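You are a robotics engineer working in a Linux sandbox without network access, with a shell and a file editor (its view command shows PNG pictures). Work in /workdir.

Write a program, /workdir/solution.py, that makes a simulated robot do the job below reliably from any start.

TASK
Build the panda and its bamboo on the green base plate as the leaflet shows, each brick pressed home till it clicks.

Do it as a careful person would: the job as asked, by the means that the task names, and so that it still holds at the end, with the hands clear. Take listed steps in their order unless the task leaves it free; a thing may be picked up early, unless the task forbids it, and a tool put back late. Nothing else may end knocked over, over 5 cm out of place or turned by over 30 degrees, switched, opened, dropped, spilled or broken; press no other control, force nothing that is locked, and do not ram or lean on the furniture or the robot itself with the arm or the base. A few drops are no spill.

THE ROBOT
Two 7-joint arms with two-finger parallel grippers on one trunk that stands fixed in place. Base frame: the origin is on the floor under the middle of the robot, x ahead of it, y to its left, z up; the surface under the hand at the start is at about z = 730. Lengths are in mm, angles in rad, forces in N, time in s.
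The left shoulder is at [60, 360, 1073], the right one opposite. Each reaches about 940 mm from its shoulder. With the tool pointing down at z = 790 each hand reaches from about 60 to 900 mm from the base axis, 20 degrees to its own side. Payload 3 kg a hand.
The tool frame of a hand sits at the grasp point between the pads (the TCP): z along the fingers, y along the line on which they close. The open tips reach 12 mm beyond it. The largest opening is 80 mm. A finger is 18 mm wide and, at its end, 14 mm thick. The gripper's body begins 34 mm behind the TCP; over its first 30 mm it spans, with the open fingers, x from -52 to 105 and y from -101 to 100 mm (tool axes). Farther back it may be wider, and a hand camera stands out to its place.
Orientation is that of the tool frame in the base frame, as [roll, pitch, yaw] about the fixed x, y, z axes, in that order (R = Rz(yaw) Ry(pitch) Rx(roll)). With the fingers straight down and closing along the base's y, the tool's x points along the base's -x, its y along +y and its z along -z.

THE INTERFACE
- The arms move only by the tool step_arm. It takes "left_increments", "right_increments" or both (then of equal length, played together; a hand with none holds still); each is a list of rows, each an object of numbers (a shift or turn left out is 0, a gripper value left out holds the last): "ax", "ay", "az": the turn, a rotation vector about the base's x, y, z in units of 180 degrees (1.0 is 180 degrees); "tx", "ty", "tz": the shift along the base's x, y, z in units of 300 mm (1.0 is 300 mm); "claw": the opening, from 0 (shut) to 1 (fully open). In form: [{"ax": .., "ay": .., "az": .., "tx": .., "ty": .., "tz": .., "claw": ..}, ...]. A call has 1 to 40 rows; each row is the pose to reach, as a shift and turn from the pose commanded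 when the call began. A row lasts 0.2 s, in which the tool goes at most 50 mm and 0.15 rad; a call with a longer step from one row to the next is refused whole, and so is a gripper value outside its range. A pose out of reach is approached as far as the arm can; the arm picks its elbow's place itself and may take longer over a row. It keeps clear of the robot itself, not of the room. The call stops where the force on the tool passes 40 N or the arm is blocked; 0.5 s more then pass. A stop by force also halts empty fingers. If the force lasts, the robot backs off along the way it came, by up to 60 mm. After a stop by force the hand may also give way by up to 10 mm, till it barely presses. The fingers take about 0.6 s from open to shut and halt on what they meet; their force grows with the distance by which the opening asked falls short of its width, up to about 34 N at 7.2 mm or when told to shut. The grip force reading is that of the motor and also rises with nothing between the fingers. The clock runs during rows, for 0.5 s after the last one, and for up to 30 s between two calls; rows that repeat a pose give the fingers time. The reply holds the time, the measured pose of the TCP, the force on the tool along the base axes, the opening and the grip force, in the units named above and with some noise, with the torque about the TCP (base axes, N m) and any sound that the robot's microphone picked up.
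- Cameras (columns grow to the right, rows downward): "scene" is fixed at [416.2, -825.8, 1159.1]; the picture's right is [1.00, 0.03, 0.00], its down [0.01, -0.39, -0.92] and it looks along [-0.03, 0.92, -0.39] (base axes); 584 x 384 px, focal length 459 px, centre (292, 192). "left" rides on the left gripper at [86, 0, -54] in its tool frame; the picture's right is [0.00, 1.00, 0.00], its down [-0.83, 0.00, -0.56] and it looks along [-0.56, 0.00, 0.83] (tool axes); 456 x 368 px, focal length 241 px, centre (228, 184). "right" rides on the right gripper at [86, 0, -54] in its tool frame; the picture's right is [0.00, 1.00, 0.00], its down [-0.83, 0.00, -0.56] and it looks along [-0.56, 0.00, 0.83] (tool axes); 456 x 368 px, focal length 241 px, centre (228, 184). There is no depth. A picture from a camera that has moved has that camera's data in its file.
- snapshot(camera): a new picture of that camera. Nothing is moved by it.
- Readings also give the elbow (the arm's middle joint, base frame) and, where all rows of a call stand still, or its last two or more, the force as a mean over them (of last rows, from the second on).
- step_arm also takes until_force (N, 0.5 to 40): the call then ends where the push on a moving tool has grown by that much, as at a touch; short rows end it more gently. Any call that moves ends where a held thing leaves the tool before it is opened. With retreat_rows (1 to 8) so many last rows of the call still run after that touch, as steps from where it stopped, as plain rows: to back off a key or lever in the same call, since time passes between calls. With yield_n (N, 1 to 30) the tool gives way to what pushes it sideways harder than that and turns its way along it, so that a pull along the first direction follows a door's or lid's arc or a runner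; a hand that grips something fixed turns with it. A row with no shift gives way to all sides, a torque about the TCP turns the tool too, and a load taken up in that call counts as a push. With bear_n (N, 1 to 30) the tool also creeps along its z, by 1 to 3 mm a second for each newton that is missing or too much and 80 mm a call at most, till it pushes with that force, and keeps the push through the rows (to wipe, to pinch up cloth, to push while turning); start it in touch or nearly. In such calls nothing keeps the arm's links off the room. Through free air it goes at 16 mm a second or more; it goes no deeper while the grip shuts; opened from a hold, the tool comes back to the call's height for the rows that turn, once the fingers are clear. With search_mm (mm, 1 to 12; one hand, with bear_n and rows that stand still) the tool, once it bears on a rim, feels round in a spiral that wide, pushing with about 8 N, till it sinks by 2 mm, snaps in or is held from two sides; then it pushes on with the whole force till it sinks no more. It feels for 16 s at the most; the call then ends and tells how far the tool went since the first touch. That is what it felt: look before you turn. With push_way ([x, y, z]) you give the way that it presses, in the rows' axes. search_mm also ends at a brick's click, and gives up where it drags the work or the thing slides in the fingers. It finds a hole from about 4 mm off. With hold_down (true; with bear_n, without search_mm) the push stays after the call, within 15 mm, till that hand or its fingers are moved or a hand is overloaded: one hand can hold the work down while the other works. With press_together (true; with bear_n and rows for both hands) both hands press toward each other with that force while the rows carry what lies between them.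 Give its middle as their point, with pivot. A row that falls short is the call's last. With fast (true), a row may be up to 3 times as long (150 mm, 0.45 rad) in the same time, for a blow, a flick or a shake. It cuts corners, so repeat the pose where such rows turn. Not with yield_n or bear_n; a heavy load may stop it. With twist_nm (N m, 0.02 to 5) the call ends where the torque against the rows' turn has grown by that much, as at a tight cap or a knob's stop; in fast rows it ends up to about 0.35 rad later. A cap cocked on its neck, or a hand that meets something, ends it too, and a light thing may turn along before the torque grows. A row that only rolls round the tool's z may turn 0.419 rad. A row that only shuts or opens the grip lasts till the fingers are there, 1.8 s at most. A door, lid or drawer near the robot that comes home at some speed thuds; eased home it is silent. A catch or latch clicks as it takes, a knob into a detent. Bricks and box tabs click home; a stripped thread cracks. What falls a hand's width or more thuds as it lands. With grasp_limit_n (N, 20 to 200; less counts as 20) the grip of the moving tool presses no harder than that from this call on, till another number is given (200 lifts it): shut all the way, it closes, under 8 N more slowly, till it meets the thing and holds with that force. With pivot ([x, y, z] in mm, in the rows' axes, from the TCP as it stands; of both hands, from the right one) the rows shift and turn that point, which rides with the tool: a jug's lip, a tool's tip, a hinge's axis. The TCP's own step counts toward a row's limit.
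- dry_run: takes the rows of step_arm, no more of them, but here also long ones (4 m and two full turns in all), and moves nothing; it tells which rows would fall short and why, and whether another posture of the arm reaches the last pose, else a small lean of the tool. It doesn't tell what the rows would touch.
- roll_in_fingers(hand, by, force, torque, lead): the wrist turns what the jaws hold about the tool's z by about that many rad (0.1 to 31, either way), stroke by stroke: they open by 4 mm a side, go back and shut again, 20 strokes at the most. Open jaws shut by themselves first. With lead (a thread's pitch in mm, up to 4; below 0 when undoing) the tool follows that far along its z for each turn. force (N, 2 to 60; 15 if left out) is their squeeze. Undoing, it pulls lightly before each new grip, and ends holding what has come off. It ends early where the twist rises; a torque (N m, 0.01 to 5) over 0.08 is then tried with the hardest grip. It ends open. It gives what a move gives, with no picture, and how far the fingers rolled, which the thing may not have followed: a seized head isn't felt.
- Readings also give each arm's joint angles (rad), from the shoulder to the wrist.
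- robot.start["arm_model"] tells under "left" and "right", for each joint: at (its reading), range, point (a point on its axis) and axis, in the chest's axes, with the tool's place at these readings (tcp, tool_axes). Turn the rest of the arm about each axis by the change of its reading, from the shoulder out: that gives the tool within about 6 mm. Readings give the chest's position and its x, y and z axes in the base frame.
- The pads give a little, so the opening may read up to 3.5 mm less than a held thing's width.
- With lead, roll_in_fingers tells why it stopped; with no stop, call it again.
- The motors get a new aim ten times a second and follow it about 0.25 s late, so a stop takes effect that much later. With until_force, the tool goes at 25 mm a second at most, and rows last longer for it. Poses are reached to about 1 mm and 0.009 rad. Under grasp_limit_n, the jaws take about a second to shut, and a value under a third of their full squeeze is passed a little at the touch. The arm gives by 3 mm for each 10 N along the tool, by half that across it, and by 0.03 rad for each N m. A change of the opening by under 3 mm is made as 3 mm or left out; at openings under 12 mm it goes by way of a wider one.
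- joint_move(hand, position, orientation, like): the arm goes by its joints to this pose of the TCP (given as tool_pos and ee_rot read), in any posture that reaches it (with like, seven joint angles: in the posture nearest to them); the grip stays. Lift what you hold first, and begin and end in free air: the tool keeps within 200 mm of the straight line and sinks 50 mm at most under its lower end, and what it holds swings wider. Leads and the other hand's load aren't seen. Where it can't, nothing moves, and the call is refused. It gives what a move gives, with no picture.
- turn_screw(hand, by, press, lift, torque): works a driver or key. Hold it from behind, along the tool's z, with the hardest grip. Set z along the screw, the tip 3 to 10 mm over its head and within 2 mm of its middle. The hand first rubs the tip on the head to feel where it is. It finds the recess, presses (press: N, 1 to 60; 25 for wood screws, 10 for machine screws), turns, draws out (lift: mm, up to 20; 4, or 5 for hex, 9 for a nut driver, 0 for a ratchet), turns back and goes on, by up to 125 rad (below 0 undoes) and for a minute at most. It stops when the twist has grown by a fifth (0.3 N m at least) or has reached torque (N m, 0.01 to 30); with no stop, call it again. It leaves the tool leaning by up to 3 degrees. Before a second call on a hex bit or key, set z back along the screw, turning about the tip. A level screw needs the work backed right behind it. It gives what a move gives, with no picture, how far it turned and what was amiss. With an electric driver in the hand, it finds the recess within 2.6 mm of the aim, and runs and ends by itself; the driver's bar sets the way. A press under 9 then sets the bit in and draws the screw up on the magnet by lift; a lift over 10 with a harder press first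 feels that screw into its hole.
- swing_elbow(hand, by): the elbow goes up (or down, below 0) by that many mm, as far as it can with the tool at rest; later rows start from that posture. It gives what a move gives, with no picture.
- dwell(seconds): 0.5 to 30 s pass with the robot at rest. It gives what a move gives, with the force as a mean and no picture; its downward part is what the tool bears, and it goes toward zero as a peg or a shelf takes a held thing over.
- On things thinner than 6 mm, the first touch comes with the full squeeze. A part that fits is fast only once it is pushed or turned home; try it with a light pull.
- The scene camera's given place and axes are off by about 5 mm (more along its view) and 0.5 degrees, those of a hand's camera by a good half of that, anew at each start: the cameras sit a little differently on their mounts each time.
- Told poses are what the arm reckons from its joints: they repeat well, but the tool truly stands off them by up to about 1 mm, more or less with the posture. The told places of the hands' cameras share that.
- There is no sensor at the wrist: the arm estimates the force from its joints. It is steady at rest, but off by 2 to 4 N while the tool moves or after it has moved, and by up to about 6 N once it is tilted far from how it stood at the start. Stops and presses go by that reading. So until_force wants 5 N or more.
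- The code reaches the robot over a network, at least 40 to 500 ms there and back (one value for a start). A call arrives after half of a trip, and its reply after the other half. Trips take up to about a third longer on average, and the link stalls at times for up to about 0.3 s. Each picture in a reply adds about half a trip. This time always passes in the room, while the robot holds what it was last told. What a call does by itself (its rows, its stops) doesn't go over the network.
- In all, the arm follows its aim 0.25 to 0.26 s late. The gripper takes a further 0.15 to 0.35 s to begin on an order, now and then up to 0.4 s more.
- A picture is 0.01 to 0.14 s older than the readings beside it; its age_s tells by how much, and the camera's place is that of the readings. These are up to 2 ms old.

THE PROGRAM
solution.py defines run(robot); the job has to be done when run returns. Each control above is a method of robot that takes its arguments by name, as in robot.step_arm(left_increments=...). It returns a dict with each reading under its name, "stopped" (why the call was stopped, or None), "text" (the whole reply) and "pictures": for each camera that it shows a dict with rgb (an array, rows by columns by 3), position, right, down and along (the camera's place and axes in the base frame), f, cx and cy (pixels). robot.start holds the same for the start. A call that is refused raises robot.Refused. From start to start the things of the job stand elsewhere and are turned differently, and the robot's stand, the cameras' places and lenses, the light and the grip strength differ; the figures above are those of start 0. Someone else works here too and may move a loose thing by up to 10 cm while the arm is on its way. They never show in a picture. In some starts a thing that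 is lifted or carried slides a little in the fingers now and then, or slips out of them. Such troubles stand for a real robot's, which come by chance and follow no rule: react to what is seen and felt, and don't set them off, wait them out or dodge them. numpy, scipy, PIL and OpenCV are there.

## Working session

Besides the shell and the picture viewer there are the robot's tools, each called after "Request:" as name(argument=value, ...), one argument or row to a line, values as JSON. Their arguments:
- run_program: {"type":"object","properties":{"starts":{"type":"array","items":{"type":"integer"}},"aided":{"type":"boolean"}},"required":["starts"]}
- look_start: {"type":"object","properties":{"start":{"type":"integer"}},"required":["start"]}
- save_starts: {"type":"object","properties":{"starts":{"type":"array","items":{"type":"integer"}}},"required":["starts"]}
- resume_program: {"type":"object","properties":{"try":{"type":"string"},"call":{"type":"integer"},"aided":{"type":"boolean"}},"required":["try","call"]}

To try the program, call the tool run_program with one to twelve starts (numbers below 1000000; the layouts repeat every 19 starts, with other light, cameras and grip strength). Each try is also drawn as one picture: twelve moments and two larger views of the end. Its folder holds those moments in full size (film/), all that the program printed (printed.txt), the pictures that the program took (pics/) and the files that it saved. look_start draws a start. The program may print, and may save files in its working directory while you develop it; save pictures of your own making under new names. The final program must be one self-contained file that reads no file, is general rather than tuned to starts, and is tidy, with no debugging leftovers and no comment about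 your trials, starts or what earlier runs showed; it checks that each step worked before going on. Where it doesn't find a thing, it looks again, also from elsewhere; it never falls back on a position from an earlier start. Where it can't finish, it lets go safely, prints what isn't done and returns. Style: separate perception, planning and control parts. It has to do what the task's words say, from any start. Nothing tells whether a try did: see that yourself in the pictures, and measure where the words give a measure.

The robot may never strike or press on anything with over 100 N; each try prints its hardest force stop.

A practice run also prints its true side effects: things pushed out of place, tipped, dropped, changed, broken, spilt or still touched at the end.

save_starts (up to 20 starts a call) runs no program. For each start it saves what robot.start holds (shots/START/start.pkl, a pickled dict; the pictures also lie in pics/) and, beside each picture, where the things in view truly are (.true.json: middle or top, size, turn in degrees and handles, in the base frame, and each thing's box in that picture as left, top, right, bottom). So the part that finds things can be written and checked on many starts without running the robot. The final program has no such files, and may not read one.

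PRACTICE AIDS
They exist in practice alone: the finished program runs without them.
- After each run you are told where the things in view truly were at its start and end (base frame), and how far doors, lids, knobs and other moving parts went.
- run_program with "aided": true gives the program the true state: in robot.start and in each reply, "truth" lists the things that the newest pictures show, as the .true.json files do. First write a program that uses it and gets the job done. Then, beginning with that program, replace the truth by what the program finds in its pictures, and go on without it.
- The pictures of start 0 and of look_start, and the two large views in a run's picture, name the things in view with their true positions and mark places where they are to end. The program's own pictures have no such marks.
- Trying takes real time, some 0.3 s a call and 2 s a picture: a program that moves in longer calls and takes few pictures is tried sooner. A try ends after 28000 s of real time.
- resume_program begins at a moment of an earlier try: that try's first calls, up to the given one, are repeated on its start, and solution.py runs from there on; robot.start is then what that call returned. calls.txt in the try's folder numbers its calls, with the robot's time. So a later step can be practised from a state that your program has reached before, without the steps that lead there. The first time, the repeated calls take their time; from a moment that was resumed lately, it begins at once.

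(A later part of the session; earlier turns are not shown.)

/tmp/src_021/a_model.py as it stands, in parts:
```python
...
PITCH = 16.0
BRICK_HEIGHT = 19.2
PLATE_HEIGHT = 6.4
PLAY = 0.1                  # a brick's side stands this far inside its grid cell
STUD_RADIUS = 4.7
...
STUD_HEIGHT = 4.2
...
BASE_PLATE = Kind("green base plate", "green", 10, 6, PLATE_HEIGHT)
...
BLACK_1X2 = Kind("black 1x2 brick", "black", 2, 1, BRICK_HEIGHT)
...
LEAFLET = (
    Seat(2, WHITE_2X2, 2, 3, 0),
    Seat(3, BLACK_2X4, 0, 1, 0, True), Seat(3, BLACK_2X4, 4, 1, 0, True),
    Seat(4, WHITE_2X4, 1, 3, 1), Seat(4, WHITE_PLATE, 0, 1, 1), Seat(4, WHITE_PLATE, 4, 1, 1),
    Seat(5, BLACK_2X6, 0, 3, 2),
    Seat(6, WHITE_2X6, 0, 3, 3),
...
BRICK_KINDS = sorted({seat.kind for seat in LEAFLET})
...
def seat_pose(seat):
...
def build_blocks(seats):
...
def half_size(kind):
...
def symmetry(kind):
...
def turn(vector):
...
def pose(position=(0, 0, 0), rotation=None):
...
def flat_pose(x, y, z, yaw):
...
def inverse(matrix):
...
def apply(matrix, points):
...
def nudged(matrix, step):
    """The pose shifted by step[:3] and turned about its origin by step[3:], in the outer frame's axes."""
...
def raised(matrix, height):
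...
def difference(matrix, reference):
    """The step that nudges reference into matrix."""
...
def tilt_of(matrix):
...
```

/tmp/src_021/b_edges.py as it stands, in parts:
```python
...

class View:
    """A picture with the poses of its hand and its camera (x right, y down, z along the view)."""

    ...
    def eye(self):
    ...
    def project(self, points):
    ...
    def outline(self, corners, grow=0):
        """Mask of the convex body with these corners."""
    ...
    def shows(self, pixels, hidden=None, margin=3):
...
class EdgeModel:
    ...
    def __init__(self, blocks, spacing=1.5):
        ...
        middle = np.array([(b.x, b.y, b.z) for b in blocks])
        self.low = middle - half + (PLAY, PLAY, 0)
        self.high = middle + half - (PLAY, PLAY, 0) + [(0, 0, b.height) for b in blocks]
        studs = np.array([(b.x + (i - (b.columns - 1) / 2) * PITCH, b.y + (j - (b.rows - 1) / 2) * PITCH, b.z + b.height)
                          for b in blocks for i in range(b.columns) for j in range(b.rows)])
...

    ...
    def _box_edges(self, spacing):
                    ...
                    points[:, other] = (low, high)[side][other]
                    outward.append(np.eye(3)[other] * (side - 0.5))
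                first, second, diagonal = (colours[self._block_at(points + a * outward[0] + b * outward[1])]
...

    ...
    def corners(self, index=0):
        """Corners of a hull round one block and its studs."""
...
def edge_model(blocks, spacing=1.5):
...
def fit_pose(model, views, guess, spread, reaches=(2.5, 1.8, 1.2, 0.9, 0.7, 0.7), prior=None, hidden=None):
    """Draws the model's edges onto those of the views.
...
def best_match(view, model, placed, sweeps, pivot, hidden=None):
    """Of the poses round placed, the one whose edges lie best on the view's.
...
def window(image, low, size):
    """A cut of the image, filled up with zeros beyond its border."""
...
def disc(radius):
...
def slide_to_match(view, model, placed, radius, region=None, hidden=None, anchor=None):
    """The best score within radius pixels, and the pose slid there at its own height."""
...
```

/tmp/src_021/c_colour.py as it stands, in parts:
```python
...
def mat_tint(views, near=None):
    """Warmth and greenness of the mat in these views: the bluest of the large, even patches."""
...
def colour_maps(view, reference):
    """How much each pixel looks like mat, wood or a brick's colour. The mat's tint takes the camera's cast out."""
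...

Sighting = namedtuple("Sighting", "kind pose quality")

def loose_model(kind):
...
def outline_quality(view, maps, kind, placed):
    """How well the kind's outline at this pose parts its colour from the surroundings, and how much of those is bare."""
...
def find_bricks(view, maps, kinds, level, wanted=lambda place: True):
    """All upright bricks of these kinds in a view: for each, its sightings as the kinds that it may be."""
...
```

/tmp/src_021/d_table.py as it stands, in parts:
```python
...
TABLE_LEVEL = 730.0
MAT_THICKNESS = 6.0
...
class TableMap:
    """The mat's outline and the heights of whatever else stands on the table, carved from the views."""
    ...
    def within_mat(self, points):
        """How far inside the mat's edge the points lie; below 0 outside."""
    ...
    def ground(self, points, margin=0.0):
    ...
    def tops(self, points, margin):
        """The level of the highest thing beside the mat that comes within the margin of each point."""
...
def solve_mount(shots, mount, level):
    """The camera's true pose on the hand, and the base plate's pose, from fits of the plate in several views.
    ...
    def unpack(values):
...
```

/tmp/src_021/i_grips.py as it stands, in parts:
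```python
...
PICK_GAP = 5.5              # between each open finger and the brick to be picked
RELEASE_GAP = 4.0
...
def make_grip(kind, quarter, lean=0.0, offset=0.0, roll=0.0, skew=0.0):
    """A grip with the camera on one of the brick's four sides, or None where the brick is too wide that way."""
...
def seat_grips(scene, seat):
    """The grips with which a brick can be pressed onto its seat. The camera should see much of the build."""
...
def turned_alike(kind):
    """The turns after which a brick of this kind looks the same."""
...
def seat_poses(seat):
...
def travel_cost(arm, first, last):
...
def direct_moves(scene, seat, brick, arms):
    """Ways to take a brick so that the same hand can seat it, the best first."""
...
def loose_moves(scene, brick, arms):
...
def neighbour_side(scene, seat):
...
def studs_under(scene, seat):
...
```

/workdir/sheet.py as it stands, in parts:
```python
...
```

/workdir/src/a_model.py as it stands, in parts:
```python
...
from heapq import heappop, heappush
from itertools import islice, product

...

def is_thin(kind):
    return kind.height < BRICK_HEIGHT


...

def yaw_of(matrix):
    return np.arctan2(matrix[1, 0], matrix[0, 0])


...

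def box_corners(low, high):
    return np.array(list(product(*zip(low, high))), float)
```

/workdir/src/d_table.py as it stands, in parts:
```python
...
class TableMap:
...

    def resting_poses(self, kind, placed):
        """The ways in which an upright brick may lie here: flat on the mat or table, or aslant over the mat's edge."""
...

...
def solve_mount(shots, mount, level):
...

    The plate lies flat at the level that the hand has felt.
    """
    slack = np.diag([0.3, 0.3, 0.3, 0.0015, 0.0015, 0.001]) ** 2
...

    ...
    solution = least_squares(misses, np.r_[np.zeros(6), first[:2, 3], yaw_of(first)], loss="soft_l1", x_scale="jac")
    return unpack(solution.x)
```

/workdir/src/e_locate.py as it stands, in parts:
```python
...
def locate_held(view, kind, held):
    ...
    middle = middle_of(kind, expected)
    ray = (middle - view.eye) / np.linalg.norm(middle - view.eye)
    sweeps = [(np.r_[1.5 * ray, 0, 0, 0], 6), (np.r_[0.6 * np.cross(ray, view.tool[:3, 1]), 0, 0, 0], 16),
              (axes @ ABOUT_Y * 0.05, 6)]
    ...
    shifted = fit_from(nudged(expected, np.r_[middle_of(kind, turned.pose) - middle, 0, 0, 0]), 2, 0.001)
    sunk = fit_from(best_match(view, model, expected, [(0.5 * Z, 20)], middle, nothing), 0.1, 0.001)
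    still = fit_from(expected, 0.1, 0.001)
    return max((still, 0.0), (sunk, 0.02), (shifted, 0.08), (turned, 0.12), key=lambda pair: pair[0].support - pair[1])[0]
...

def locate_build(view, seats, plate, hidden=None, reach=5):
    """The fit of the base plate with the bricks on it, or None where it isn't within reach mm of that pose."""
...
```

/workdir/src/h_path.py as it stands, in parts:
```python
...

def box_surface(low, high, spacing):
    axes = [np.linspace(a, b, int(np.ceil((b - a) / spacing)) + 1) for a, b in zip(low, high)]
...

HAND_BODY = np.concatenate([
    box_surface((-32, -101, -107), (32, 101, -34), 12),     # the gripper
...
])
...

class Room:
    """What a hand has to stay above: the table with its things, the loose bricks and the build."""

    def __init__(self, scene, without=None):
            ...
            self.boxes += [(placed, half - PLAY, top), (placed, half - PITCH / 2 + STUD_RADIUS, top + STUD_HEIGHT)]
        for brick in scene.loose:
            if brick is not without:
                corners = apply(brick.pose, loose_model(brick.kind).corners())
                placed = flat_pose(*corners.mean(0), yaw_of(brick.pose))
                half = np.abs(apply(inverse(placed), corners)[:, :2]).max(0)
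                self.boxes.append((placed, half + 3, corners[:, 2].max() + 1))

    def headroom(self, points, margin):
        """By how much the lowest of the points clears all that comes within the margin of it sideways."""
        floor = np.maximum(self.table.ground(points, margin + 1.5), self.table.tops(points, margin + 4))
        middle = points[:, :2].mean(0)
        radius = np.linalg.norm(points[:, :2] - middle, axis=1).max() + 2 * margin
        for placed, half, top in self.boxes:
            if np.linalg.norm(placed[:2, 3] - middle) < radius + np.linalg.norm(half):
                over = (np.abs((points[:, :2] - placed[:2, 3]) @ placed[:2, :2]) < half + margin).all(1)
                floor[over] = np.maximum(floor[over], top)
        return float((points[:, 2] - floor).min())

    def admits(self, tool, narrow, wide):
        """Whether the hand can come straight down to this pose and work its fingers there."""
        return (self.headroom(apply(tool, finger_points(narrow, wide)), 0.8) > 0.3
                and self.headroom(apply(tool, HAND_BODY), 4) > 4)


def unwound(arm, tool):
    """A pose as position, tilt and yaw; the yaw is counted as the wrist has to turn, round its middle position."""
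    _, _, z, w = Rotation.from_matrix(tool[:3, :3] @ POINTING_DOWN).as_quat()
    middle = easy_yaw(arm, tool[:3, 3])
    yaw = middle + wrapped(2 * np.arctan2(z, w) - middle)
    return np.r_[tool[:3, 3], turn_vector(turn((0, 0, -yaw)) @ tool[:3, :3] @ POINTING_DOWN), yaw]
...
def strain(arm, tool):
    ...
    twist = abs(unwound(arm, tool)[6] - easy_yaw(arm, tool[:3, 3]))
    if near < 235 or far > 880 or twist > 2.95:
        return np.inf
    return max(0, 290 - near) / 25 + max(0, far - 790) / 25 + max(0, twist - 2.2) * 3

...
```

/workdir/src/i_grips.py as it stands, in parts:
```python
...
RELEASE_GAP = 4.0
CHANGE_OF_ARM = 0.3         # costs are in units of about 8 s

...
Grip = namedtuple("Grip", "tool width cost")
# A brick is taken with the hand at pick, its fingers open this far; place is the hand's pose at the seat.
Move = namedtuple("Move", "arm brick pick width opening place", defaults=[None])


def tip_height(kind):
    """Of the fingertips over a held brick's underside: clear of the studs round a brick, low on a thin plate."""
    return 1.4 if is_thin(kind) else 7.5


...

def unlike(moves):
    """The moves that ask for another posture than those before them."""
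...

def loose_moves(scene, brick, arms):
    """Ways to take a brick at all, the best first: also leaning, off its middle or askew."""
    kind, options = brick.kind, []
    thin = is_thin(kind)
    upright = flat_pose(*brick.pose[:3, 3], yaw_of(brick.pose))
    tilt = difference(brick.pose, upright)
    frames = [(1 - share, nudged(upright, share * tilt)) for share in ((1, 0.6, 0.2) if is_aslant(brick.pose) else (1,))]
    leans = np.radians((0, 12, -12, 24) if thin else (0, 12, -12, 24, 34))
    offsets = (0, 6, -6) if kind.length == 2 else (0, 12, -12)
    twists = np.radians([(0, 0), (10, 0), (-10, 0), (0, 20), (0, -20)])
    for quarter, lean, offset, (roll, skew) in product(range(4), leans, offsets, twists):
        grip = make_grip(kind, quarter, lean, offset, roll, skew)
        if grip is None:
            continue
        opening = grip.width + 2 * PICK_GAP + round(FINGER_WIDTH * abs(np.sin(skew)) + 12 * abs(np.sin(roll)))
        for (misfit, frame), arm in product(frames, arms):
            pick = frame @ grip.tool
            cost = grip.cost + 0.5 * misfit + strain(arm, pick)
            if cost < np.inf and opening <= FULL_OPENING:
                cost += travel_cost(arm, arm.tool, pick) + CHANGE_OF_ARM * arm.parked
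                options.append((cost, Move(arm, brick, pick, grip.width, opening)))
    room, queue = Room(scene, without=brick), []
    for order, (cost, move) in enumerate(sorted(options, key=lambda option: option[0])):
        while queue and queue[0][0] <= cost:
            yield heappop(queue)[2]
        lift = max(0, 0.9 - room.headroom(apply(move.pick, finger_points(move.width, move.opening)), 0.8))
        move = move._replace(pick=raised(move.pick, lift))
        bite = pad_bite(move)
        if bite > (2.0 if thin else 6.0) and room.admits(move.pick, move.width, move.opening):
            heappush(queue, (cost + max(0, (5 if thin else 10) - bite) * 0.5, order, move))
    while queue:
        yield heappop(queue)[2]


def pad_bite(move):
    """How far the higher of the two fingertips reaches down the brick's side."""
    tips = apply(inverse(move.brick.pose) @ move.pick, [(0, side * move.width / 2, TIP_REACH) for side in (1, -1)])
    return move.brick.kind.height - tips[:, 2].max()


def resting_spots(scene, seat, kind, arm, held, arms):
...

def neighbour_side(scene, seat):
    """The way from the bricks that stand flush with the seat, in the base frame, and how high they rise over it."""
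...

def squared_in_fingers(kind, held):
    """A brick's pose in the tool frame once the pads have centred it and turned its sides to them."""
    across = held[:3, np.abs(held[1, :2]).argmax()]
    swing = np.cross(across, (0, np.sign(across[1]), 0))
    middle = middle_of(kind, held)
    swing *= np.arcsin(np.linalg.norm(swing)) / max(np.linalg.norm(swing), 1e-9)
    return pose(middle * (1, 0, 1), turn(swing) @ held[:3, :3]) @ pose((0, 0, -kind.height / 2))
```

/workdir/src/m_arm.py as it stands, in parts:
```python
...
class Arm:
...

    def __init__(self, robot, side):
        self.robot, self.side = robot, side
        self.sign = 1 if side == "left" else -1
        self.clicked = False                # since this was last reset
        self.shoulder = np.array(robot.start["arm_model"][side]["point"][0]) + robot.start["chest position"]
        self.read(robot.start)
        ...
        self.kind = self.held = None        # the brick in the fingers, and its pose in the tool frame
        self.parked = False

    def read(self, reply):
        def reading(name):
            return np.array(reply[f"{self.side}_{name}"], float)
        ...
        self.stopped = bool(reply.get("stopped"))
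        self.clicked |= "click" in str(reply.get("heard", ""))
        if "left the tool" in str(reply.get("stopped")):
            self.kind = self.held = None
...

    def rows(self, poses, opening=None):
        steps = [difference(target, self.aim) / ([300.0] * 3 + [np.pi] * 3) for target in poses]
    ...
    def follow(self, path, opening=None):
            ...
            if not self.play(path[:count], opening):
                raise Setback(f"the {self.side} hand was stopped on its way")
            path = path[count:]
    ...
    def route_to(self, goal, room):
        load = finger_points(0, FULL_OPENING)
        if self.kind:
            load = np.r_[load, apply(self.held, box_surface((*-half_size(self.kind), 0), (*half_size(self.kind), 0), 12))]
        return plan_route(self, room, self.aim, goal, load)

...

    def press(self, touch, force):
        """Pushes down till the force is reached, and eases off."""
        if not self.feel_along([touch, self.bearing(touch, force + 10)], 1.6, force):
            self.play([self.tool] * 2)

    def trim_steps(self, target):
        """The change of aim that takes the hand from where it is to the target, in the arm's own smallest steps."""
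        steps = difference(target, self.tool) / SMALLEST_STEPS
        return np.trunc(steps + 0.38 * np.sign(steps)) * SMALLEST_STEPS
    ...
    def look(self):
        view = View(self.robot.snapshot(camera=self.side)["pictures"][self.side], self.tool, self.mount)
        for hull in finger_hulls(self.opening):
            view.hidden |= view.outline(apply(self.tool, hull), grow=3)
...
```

```bash
cd /workdir; cat > t.py <<'E'
exec(open('dev.py').read())
import sys
data=[]
for run in ('022_start2','022_start3','022_start4'):
    V=load_views(run)
    data+=[(run[-1],d) for d in V if d['by']=='_rel2']
def regamma(v,g):
    x=255*(v.rgb.astype(np.float32)/255)**g
    x*=v.rgb.mean()/x.mean()/g
    v.smooth = cv2.GaussianBlur(x, (0, 0), 0.6)
    v.slope_x = cv2.Scharr(v.smooth, cv2.CV_32F, 1, 0, scale=1 / 32)
    v.slope_y = cv2.Scharr(v.smooth, cv2.CV_32F, 0, 1, scale=1 / 32)
for r,d in data:
    seat=LEAFLET[d['seats']-1]; row=f"{r} {d['n']:2} {d['side'][0]} {d['seats']-1:2} {seat.kind.name[:9]}"
    for g in (1,1.5,2.2):
        v=view_of(d); regamma(v,g)
        hid=v.hidden|v.outline(apply(v.tool@v.held,loose_model(v.kind).corners()),grow=3)
        f=locate_build(v,LEAFLET[:d['seats']-1],d['plate'],hid)
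        if not f: row+=' |        none       '; continue
        true=min((f.pose@l for l in seat_poses(seat)),key=lambda h: np.abs(difference(h,v.tool@v.held)[3:]).max())
        h=fit_pose(loose_model(v.kind),[v],true,[3,3,3,.001,.001,.006],hidden=v.hidden*0)
        h=fit_pose(loose_model(v.kind),[v],h.pose,[3,3,3,.001,.001,.006],hidden=v.hidden*0)
        e=v.tool[:3,:3].T@(h.pose-true)[:3,3]
        row+=' | %.2f %.2f %5.1f %4.1f %4.1f'%(f.support,h.support,*e)
    print(row)
E
python3 t.py
```

```text
2 16 l  0 white 2x2 | 0.74 0.72  -0.4  0.0  0.1 | 0.70 0.71  -0.8  0.0  0.4 | 0.61 0.66  -1.2  0.0  0.6
2 21 l  1 black 2x4 | 0.69 0.53  -0.9  0.1  0.2 | 0.64 0.40  -1.0  0.1  0.3 | 0.57 0.28   0.2 -0.0 -0.2
2 24 l  2 black 2x4 | 0.70 0.63  -0.8  0.0  0.4 | 0.67 0.48  -0.7  0.0  0.3 | 0.61 0.23  -0.6  0.0  0.3
2 27 l  3 white 2x4 | 0.70 0.72  -0.3 -0.0 -0.1 | 0.64 0.71  -0.4  0.0  0.1 | 0.51 0.68  -0.4  0.0  0.0
2 41 l  6 black 2x6 | 0.69 0.62  -0.4  0.2  0.2 | 0.65 0.51  -0.2  0.2  0.1 | 0.58 0.33  -0.2  0.2  0.0
2 47 r  8 white 2x2 | 0.71 0.71  -0.4  0.2  0.2 | 0.68 0.70  -0.4  0.2  0.2 | 0.63 0.65  -0.5  0.1  0.2
2 52 r  9 black 1x2 | 0.74 0.63  -2.0  0.1  1.1 | 0.71 0.52  -1.0 -0.1  0.5 | 0.63 0.36  -1.0 -0.0  0.7
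2 57 l 10 black 1x2 | 0.75 0.67  -2.0  0.0  1.2 | 0.73 0.58  -1.4  0.1  0.8 | 0.69 0.46  -0.8  0.1  0.4
2 60 l 11 white 1x2 | 0.67 0.42   0.0 -0.0 -0.2 | 0.66 0.40   0.2 -0.0 -0.3 | 0.65 0.38  -0.1 -0.1 -0.1
3 16 r  0 white 2x2 | 0.71 0.67  -0.5  0.0  0.1 | 0.63 0.61  -0.7  0.0  0.2 | 0.50 0.50  -1.0  0.1  0.4
3 19 r  1 black 2x4 | 0.67 0.38  -0.7 -0.0  0.5 | 0.60 0.27  -0.0 -0.0  0.1 | 0.50 0.18   0.0 -0.0  0.0
3 22 r  2 black 2x4 | 0.63 0.50  -0.6 -0.0  0.1 | 0.60 0.35  -0.6 -0.0  0.1 | 0.53 0.16  -0.4  0.1 -0.0
3 25 l  3 white 2x4 | 0.53 0.62   0.3  0.2 -0.6 | 0.45 0.59   0.0  0.1 -0.5 |        none       
3 36 l  6 black 2x6 | 0.68 0.44  -0.1  0.2  0.5 | 0.68 0.32  -0.1  0.1  0.5 | 0.61 0.15  -0.3 -0.0  0.5
3 42 l  8 white 2x2 | 0.64 0.52  -0.1  0.3 -0.3 | 0.60 0.51   0.0  0.3 -0.4 | 0.53 0.45   0.2  0.3 -0.5
3 45 l  9 black 1x2 | 0.61 0.26   1.0  0.4 -0.6 | 0.59 0.23   0.4  0.3 -0.4 | 0.54 0.20   1.0  0.4 -0.8
3 50 l 10 black 1x2 | 0.42 0.43  -2.7  0.1  0.1 | 0.41 0.28  -1.9  0.1 -0.1 |        none       
3 53 l 11 white 1x2 | 0.60 0.36  -0.1 -0.0 -0.2 | 0.59 0.32  -0.5 -0.1  0.1 | 0.54 0.26  -0.8 -0.1  0.1
3 56 l 12 white 1x2 | 0.59 0.52  -1.1  0.1  0.5 | 0.58 0.47  -0.7  0.1  0.4 | 0.53 0.37  -0.2  0.2  0.1
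3 59 r 13 white 2x6 | 0.68 0.39   1.4  0.4 -2.6 | 0.64 0.37   1.4  0.3 -2.7 | 0.56 0.36   1.5  0.3 -2.7
3 62 r 14 black 2x2 | 0.56 0.25  -1.0  0.5 -1.0 | 0.55 0.44  -1.0  0.4 -2.2 | 0.51 0.29  -0.8  0.4 -2.4
3 68 l 15 black 2x2 | 0.59 0.48  -1.6 -0.2 -1.4 | 0.57 0.37  -1.0 -0.2 -1.4 | 0.49 0.27  -0.5 -0.0 -1.7
3 71 l 16 green 2x2 | 0.54 0.40   0.5  0.4 -0.4 | 0.53 0.30  -0.1  0.1  0.2 | 0.44 0.19  -0.3  0.0  0.4
3 74 l 17 orange 2x | 0.59 0.57   0.6  0.3 -0.4 | 0.59 0.56   0.1  0.4 -0.1 | 0.52 0.44  -0.5  0.3  0.4
3 77 l 18 green 2x2 | 0.70 0.48   0.3  0.3 -0.6 | 0.69 0.38   0.0  0.2 -0.1 | 0.61 0.26   0.3  0.2 -0.1
4 16 r  0 white 2x2 | 0.75 0.62  -0.3 -0.1  0.0 | 0.69 0.61  -0.4 -0.1  0.2 | 0.58 0.54  -0.6 -0.0  0.3
4 19 r  1 black 2x4 |        none        |        none        |        none       
4 24 r  2 black 2x4 | 0.61 0.47  -0.9 -0.1  0.2 | 0.55 0.30  -1.0 -0.2  0.4 | 0.47 0.14  -1.0 -0.2  0.4
4 30 l  3 white 2x4 | 0.64 0.67   0.0  0.0 -0.5 | 0.59 0.66  -0.3  0.0 -0.2 | 0.45 0.64  -0.6  0.0  0.1
4 46 r  6 black 2x6 | 0.68 0.59  -0.7  0.2  0.5 | 0.62 0.46  -0.7  0.2  0.5 | 0.52 0.31  -0.6  0.2  0.5
4 49 r  7 white 2x6 | 0.66 0.70   0.2 -0.2 -0.3 | 0.62 0.68   0.2 -0.3 -0.4 | 0.52 0.65   0.3 -0.3 -0.4
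4 56 l  8 white 2x2 | 0.64 0.70   0.1  0.0 -0.2 | 0.69 0.69   0.2  0.1 -0.1 | 0.70 0.67   0.0  0.1  0.2
4 59 l  9 black 1x2 | 0.64 0.33  -2.1  0.2  1.3 | 0.63 0.30  -1.2  0.1  0.8 | 0.60 0.24  -1.0  0.1  0.5
```

```bash
cd /workdir; python3 - <<'E'
def sub(path, old, new):
    s=open(path).read(); assert s.count(old)==1,(path,old,s.count(old)); open(path,'w').write(s.replace(old,new))
sub('src/b_edges.py','''        self.low = middle - half + (PLAY, PLAY, 0)
        self.high = middle + half - (PLAY, PLAY, 0) + [(0, 0, b.height) for b in blocks]
''','''        inset = np.array([[BLACK_INSET * (b.colour == "black")] for b in blocks]) + (PLAY, PLAY, 0)
        self.low = middle - half + inset
        self.high = middle + half - inset + [(0, 0, b.height) for b in blocks]
''')
sub('src/b_edges.py','''outward.append(np.eye(3)[other] * (side - 0.5))''','''outward.append(np.eye(3)[other] * (2 * side - 1))''')
sub('src/b_edges.py','''class View:
''','''BLACK_INSET = 0.3           # in a picture, the light round a black brick eats this far into it


class View:
''')
E
cat > t.py <<'E'
exec(open('dev.py').read())
import sys
data=[]
for run in ('022_start2','022_start3','022_start4'):
    V=load_views(run)
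    data+=[(run[-1],d) for d in V if d['by']=='_rel2' and ('black' in d['kind'] or d['seats'] in (9,12,13))]
for r,d in data:
    seat=LEAFLET[d['seats']-1]; row=f"{r} {d['n']:2} {d['side'][0]} {d['seats']-1:2} {seat.kind.name[:9]}"
    for g in (0,.2,.35):
        BLACK_INSET=g; edge_model.cache_clear()
        v=view_of(d)
        hid=v.hidden|v.outline(apply(v.tool@v.held,loose_model(v.kind).corners()),grow=3)
        f=locate_build(v,LEAFLET[:d['seats']-1],d['plate'],hid)
        if not f: row+=' |        none       '; continue
        true=min((f.pose@l for l in seat_poses(seat)),key=lambda h: np.abs(difference(h,v.tool@v.held)[3:]).max())
        h=fit_pose(loose_model(v.kind),[v],true,[3,3,3,.001,.001,.006],hidden=v.hidden*0)
        h=fit_pose(loose_model(v.kind),[v],h.pose,[3,3,3,.001,.001,.006],hidden=v.hidden*0)
        e=v.tool[:3,:3].T@(h.pose-true)[:3,3]
        row+=' | %.2f %.2f %5.1f %4.1f %4.1f'%(f.support,h.support,*e)
    print(row)
E
python3 t.py; grep -h "TRUE" runs/022*/log.txt | sed 's/.*vs pick//' | tr -d '\n'
```

```text
2 21 l  1 black 2x4 | 0.69 0.53  -0.9  0.1  0.2 | 0.69 0.53   0.0  0.0 -0.2 | 0.69 0.52   0.5 -0.0 -0.6
2 24 l  2 black 2x4 | 0.70 0.63  -0.7  0.0  0.4 | 0.70 0.62  -0.2 -0.0  0.0 | 0.69 0.59   0.4  0.0 -0.3
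2 41 l  6 black 2x6 | 0.69 0.62  -0.4  0.2  0.2 | 0.70 0.66   0.4  0.1 -0.3 | 0.72 0.65   0.6  0.0 -0.5
2 47 r  8 white 2x2 | 0.71 0.71  -0.4  0.2  0.2 | 0.70 0.71  -0.3  0.1  0.1 | 0.71 0.70  -0.5  0.2  0.2
2 52 r  9 black 1x2 | 0.74 0.63  -2.0  0.1  1.1 | 0.72 0.57   0.1 -0.1 -0.3 | 0.72 0.55   1.3 -0.1 -1.2
2 57 l 10 black 1x2 | 0.75 0.67  -2.0  0.0  1.2 | 0.75 0.65  -1.1  0.0  0.6 | 0.74 0.61  -0.2  0.0 -0.1
2 60 l 11 white 1x2 | 0.67 0.42   0.0 -0.0 -0.2 | 0.66 0.43  -0.0 -0.0 -0.1 | 0.62 0.43  -0.2  0.0  0.1
3 19 r  1 black 2x4 | 0.67 0.39  -0.7 -0.0  0.5 | 0.67 0.40   0.0 -0.0 -0.0 | 0.67 0.38   0.4 -0.1 -0.2
3 22 r  2 black 2x4 | 0.63 0.50  -0.6 -0.0  0.1 | 0.57 0.51   0.2 -0.1 -0.3 | 0.55 0.50   0.7  0.0 -0.6
3 36 l  6 black 2x6 | 0.68 0.44  -0.1  0.2  0.5 | 0.69 0.48   0.6  0.2 -0.6 | 0.67 0.48   1.3  0.2 -0.9
3 42 l  8 white 2x2 | 0.64 0.52  -0.1  0.3 -0.3 | 0.63 0.52  -0.1  0.4 -0.2 | 0.62 0.52  -0.1  0.6 -0.1
3 45 l  9 black 1x2 | 0.61 0.27   1.0  0.4 -0.5 | 0.60 0.28  -0.7  0.0  0.2 | 0.60 0.26   0.3  0.1 -0.7
3 50 l 10 black 1x2 | 0.42 0.43  -2.7  0.1  0.1 | 0.53 0.41  -1.3  0.3 -0.1 | 0.49 0.39   0.5  0.6 -2.0
3 53 l 11 white 1x2 | 0.60 0.36  -0.1 -0.0 -0.2 | 0.57 0.36  -0.2 -0.0 -0.1 | 0.56 0.36  -0.2 -0.0 -0.1
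3 56 l 12 white 1x2 | 0.59 0.52  -1.1  0.1  0.5 | 0.60 0.52  -1.0  0.1  0.4 | 0.60 0.52  -1.0  0.2  0.4
3 62 r 14 black 2x2 | 0.56 0.25  -1.0  0.5 -1.0 | 0.57 0.26   0.1  0.4 -1.8 | 0.58 0.52   0.5  0.4 -3.0
3 68 l 15 black 2x2 | 0.59 0.48  -1.6 -0.2 -1.4 | 0.59 0.50  -0.6 -0.2 -1.9 | 0.60 0.51   0.2 -0.1 -2.5
4 19 r  1 black 2x4 |        none        |        none        |        none       
4 24 r  2 black 2x4 | 0.61 0.47  -0.9 -0.1  0.2 | 0.56 0.47  -0.4 -0.0  0.1 | 0.53 0.46   0.1  0.0 -0.2
4 46 r  6 black 2x6 | 0.68 0.59  -0.7  0.2  0.5 | 0.67 0.59   0.1  0.2 -0.1 | 0.67 0.57   0.5  0.2 -0.4
4 56 l  8 white 2x2 | 0.64 0.70   0.1  0.0 -0.2 | 0.66 0.69   0.2  0.0 -0.2 | 0.64 0.69   0.1  0.1 -0.1
4 59 l  9 black 1x2 | 0.64 0.32  -2.1  0.2  1.3 | 0.62 0.31  -1.0  0.2  0.4 | 0.62 0.28  -0.1  0.2 -0.3
 [0.2 0.  0.4] [-0.2 -0.  -0.4] [ 0.6 -0.1 -0.9] [ 0.4  0.1 -0.2] [ 0.1 -0.1 -0.1] [ 0.1  0.4 -1. ] [ 1.4  0.4 -1.5] [-0.2  0.1 -0.2] [-0.5  0.1 -0.3] [ 0.3  0.3 -1.1] [ 0.9  0.3 -1.6] [-0.2  0.3 -1. ] [ 0.2 -0.1  0. ] [-0.4 -0.4 -1.1] [ 1.3 -0.2 -1.1] [ 1.1 -0.1 -1.2] [ 2.6 -0.2 -0.9] [ 0.1  0.1 -1.6] [ 1.1 -0.2 -0.9] [ 0.7 -0.1  2.1] [ 0.6 -0.1  1.5] [1.  0.1 1.6] [ 0.1 -0.4 -0.8] [ 0.2 -0.4 -0.6] [-0.5 -0.5 -0. ] [ 0.4 -0.  -0.5] [ 1.3 -0.1 -1. ] [-0.6  0.3  0.1] [ 0.6 -0.3 -0.4] [-0.3  0.1  0.5] [-0.7  0.3  0.1] [0.5 0.2 0.1]
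```

```bash
cd /workdir; rm -f v/*.png; ./lg 022_start4 10 10 110 | head -12; cat > t.py <<'E'
exec(open('dev.py').read())
V=load_views('022_start4')
ims=[]
for n in (60,61,62,63,35,36,37,38):
    v=view_of(V[n]); p=(441,356,744) if n>50 else (541,147,740)
    c=v.project(np.array(p,float)).astype(int)
    ims.append(cv2.resize(window(v.rgb,c-(55,45),(110,90)),None,fx=3,fy=3,interpolation=cv2.INTER_CUBIC))
    cv2.putText(ims[-1],f"{n} {V[n]['by']}",(5,20),0,0.6,(255,0,0),2)
cv2.imwrite('v/a.png',np.vstack([np.hstack(ims[i:i+4]) for i in (0,4)])[...,::-1])
E
python3 t.py
```

```text
 474.2 == seat 10 black 1x2 cpu 42 12:48:50 call 273
 474.2 move left black 1x2 direct [419.1 401.4 755.8] w 32.0 lean 0
 478.6 #60 identify black 1x2 -> 0.60 [415.2 397.8 736.2] [-1 -0.2 -0 -0.1 0.1 -74.2]
 482.3 feel 7 free
 486.7 STOP stopped in row 6 (left hand): the held thing left the tool; the commanded pose is now the measured
 497.7 stock 9 of 9 W1x2(401 291 736 q2.3) B2x2(626 337 736 q2.2) O2x2(506 388 736 q1.9) B1x2(438 353 736 q1.8
 497.7 move left black 1x2 direct [441.7 357.4 755.8] w 32.0 lean 0
 502.3 #63 identify black 1x2 -> 0.30 [441.7 355.8 736.3] [2.8 1.9 -0 -0.1 0 7.3]
 512.1 stock 8 of 9 W1x2(400 291 736 q2.1) B2x2(627 336 736 q2.0) B1x2(438 354 736 q1.5) G2x2(435 -116 736 q2.
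 512.1 move left black 1x2 direct [441.5 357.7 755.8] w 32.0 lean 0
 517.5 #66 identify black 1x2 -> 0.34 [444 357.4 736.3] [5.3 3.2 0 0 0 10.7]
 527.4 stock 8 of 9 W1x2(401 291 736 q2.1) B2x2(628 336 736 q1.9) B1x2(438 354 736 q1.5) G2x2(435 -116 736 q2.
```

View /workdir/v/a.png

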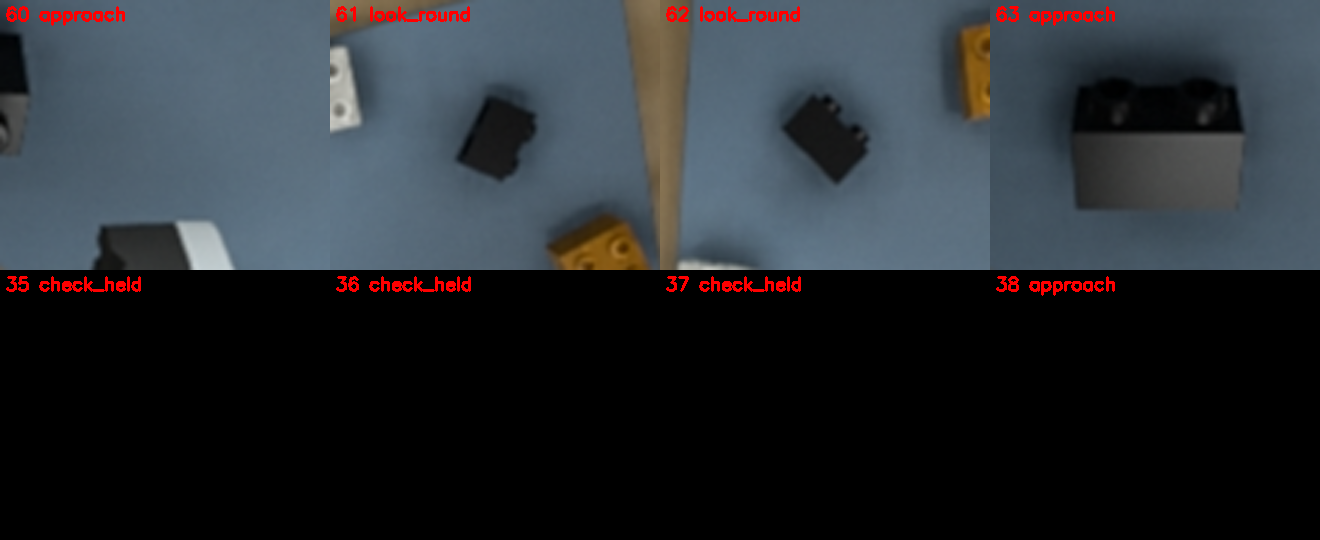

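```bash
cd /workdir; python3 - <<'E'
def sub(path, old, new):
    s=open(path).read(); assert s.count(old)==1,(path,old,s.count(old)); open(path,'w').write(s.replace(old,new))
def between(path, a, b, new):
    s=open(path).read(); i=s.index(a); j=s.index(b,i) if b else len(s); open(path,'w').write(s[:i]+new+s[j:])
sub('src/b_edges.py','BLACK_INSET = 0.3           #','BLACK_INSET = 0.22          #')
sub('src/a_model.py','from itertools import islice, product','from itertools import chain, islice, product')
sub('src/a_model.py','''def is_thin(kind):
    return kind.height < BRICK_HEIGHT
''','''def full_size(kind):
    """Length, width and height with the studs."""
    return np.r_[2 * half_size(kind), kind.height + STUD_HEIGHT]


def is_thin(kind):
    return kind.height == PLATE_HEIGHT
''')
sub('src/a_model.py','''def box_corners(low, high):
    return np.array(list(product(*zip(low, high))), float)
''','''def unit(vector):
    return vector / np.linalg.norm(vector)


def swing_between(start, end):
    """The shortest turn, as a vector, that takes one direction into the other."""
    axis = np.cross(start, end)
    return axis * np.arctan2(np.linalg.norm(axis), np.dot(start, end)) / max(np.linalg.norm(axis), 1e-9)


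def box_corners(low, high):
    return np.array(list(product(*zip(low, high))), float)


def box_surface(low, high, spacing):
    axes = [np.linspace(a, b, int(np.ceil((b - a) / spacing)) + 1) for a, b in zip(low, high)]
    grid = np.stack(np.meshgrid(*axes), -1).reshape(-1, 3)
    return grid[((grid == low) | (grid == high)).any(1)]


@lru_cache(maxsize=None)
def brick_surface(kind):
    """Points all over a brick, in its own frame."""
    half = half_size(kind)
    studs = half - PITCH / 2 + STUD_RADIUS
    return np.r_[box_surface((*-half, 0), (*half, kind.height), 8),
                 box_surface((*-studs, kind.height), (*studs, kind.height + STUD_HEIGHT), 8)]
''')
between('src/h_path.py','def box_surface','HAND_BODY =','')
sub('src/e_locate.py',"    ray = (middle - view.eye) / np.linalg.norm(middle - view.eye)\n","    ray = unit(middle - view.eye)\n")
sub('src/e_locate.py',"nothing), 0.1, 0.001)\n    still = fit_from(expected, 0.1, 0.001)","nothing), 0.35, 0.001)\n    still = fit_from(expected, 0.35, 0.001)")
between('src/e_locate.py','def locate_build',None,'''def is_on_grid(view, model, placed, hidden=None):
    """A plate's studs also fit a whole pitch to the side. Tells whether its outline fits best at this pose."""
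    outlines = [edge_support(view, model, placed @ pose(PITCH * np.array(shift)), model.group == model.BOX, hidden)[0]
                for shift in ((0, 0, 0), (1, 0, 0), (-1, 0, 0), (0, 1, 0), (0, -1, 0))]
    return outlines[0] > max(outlines[1:]) - 0.05


def locate_plate(view, plate):
    """The fit of the bare base plate in a view whose camera is only roughly known, or None."""
    model, spread = edge_model(build_blocks(())), [8, 8, 8, 0.03, 0.03, 0.03]
    fit = fit_pose(model, [view], slide_to_match(view, model, plate, 20)[1], spread)
    fit = fit_pose(model, [view], fit.pose, spread)
    return fit if fit.support > 0.5 and is_on_grid(view, model, fit.pose) else None


def locate_build(view, seats, plate, hidden=None):
    """The fit of the base plate with the bricks on it, or None where it isn't within some mm of that pose."""
    model = edge_model(build_blocks(seats))
    guess = best_match(view, model, plate, [(X, 5), (Y, 5), (0.0125 * ABOUT_Z, 4)], plate[:3, 3], hidden)
    fit = fit_pose(model, [view], guess, [3, 3, 1, 0.002, 0.002, 0.03], hidden=hidden)
    return fit if fit.support > 0.42 and is_on_grid(view, model, fit.pose, hidden) else None


def search_build(view, seats, plate, hidden=None):
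    """The fit of the build anywhere in the view, or None."""
    model = edge_model(build_blocks(seats))
    matches = [slide_to_match(view, model, plate @ flat_pose(0, 0, 0, yaw), 130, hidden=hidden)
               for yaw in np.arange(-1.5, 1.5, 0.05)]
    guesses = [slide_to_match(view, model, guess, 25, hidden=hidden)[1] for _, guess in sorted(matches, key=lambda m: -m[0])[:6]]
    return max(filter(None, (locate_build(view, seats, guess, hidden) for guess in guesses)),
               key=lambda fit: fit.support, default=None)


def hangs(view, seats, resting, carried, pivot, hidden):
    """Whether the build has come along with the hand, perhaps sagging about the pivot, rather than stayed at rest."""
    model = edge_model(build_blocks(seats))
    sweeps = [(X, 1), (Y, 1), (Z, 1), (0.02 * ABOUT_X, 4), (0.02 * ABOUT_Y, 4)]
    lifted = fit_pose(model, [view], best_match(view, model, carried, sweeps, pivot, hidden), [1, 1, 1, 0.02, 0.02, 0.01], hidden=hidden)
    stayed = locate_build(view, seats, resting, hidden)
    rise = apply(lifted.pose @ inverse(resting), pivot)[2] - pivot[2]
    return rise > 4 and (stayed is None or lifted.support > stayed.support)


# ======================================================================================
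# Perception: a brick that lies anyhow
# ======================================================================================

@lru_cache(maxsize=None)
def attitudes(kind, most_tilt):
    """Rotations that cover the ways in which a brick may lie."""
    step, rotations = np.pi / 8, []
    for tilt in np.arange(0, most_tilt + 0.01, step):
        count = max(1, round(symmetry(kind) / step * np.sin(tilt)))
        yaws = np.arange(0, 2 * np.pi if np.sin(tilt) > 0.1 else symmetry(kind), min(0.26, 0.8 / kind.length))
        for way, yaw in product(np.arange(count) * symmetry(kind) / count, yaws):
            rotations.append(Rotation.from_euler("zxz", (way, tilt, yaw)).as_matrix())
    return rotations


def locate_stray(looks, kind, place, most_tilt, could_lie):
    """The likeliest sighting of a brick near a place, from close views, or None. could_lie tells which poses can be."""
    model, (view, maps), views = loose_model(kind), looks[0], [view for view, _ in looks]
    size = full_size(kind)
    radius = int((0.2 * size[0] + 14) * view.focal / np.linalg.norm(place - view.eye))
    matches = [slide_to_match(view, model, pose(place, rotation) @ pose((0, 0, -size[2] / 2)), radius, maps[kind.colour], anchor=place)
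               for rotation in attitudes(kind, most_tilt)]
    sightings = []
    for _, guess in sorted(matches, key=lambda match: -match[0])[:40]:
        middle = middle_of(kind, guess)
        guess = best_match(views[1], model, guess, [(np.r_[1.5 * unit(middle - view.eye), 0, 0, 0], 12)], middle)
        fit = fit_pose(model, views, guess, [5, 5, 5, 0.2, 0.2, 0.2], reaches=(4, 3, 2.5, 1.8, 1.5, 1.2, 0.9, 0.7, 0.7))
        if could_lie(kind, fit.pose):
            outline = np.mean([outline_quality(*look, kind, fit.pose)[0] for look in looks])
            sightings.append(((fit.support - 0.2) * fit.count * (0.5 + outline), Sighting(kind, fit.pose, fit.support + outline / 2)))
    return max(sightings, key=lambda pair: pair[0], default=(0, None))[1]


# ======================================================================================
# Perception: what is known of the scene
# ======================================================================================

class LooseBrick:
    """A brick on the table, with a sighting for each kind that it may be. A tumbled one doesn't stand flat on the table."""

    def __init__(self, sightings, tumbled=False):
        self.sightings = {s.kind: s for s in sightings}
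        self.kind, self.pose, self.quality = max(sightings, key=lambda s: s.quality)
        self.tumbled = tumbled

    def corners(self):
        return apply(self.pose, loose_model(self.kind).corners())

    def overlaps(self, other):
        return any((np.abs(apply(inverse(a.pose), b.pose[:3, 3])[:2]) < half_size(a.kind) + 4).all()
                   for a, b in ((self, other), (other, self)))


class Scene:
    """The table, the loose bricks, and the base plate with the bricks seated so far."""

    def __init__(self):
        self.level = TABLE_LEVEL + MAT_THICKNESS
        self.table = None
        self.plate = None
        self.seats = ()
        self.loose = []

    def find_plate(self, looks):
        found = [sightings[0] for view, maps in looks for sightings in find_bricks(view, maps, [BASE_PLATE], self.level)]
        best = max(found, key=lambda sighting: sighting.quality, default=None)
        if best is None or best.quality < 1.0:
            return False
        self.set_plate(best.pose)
        return True

    def set_plate(self, placed):
        self.plate = flat_pose(*placed[:2, 3], self.level, yaw_of(placed))

    def needed(self):
        return Counter(seat.kind for seat in LEAFLET[len(self.seats):])

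    def stock(self):
        return Counter(brick.kind for brick in self.loose)

    def build_outline(self, view, colour=None):
        """Mask of the build, or of its parts of one colour."""
        model, mask = edge_model(build_blocks(self.seats)), np.zeros_like(view.hidden)
        for index, block in enumerate(model.blocks):
            if colour in (None, block.colour):
                mask |= view.outline(apply(self.plate, model.corners(index)), grow=2)
        return mask

    def take_stock(self, looks):
        """Finds the upright bricks in these views of the table."""
        sighted = []
        for view, maps in looks:
            build = self.build_outline(view)
            maps["brick"] = np.float32(build)
            outside = {name: values * (1 - build) for name, values in maps.items()}
            for sightings in find_bricks(view, outside, BRICK_KINDS, self.level - 1, lambda at: self.table.within_mat(at) > -150):
                best = sightings[0]
                if best.quality > 1.05:
                    sighted.append(LooseBrick([s for s in sightings if s.quality > best.quality - 0.35
                                               or s.kind.length == best.kind.length]))
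                    maps["brick"] += view.outline(sighted[-1].corners(), grow=3) * (best.quality > 1.15)
        bricks = []
        for brick in sorted(sighted, key=lambda brick: -brick.quality):
            if not any(brick.overlaps(other) for other in bricks):
                bricks.append(brick)
        views = [view for view, _ in looks]
        self.loose = [LooseBrick([Sighting(s.kind, fit.pose, s.quality + fit.support) for s in brick.sightings.values()
                                  for fit in [settle_loose(views, self.table, s.kind, s.pose)]]) for brick in bricks]

    def forget_gone(self, looks):
        """Drops from the stock the bricks in whose places these views show bare table."""
        def is_gone(brick):
            bare = []
            for view, maps in looks:
                if view.shows(view.project(brick.corners())).all():
                    bare.append((maps["mat"] + maps["wood"])[cv2.erode(view.outline(brick.corners()), disc(1)) > 0].mean())
            return bool(bare) and min(bare) > 0.5
        self.loose = [brick for brick in self.loose if not is_gone(brick)]

    def stray_places(self, looks, kind, near, reach):
        """Places within reach where the views show the kind's colour though no known brick is there, the likeliest first."""
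        model = edge_model(build_blocks(self.seats))
        flat = self.table.places[::2, ::2].reshape(-1, 2)
        flat = flat[(np.linalg.norm(flat - near[:2], axis=1) < reach) & (self.table.within_mat(flat) > -130)]
        by_build = (np.abs((flat - self.plate[:2, 3]) @ self.plate[:2, :2]) < half_size(BASE_PLATE) + 30).all(1)
        highest = np.where(by_build, model.high[:, 2].max() + 30, 6 + full_size(kind)[0] / 2)
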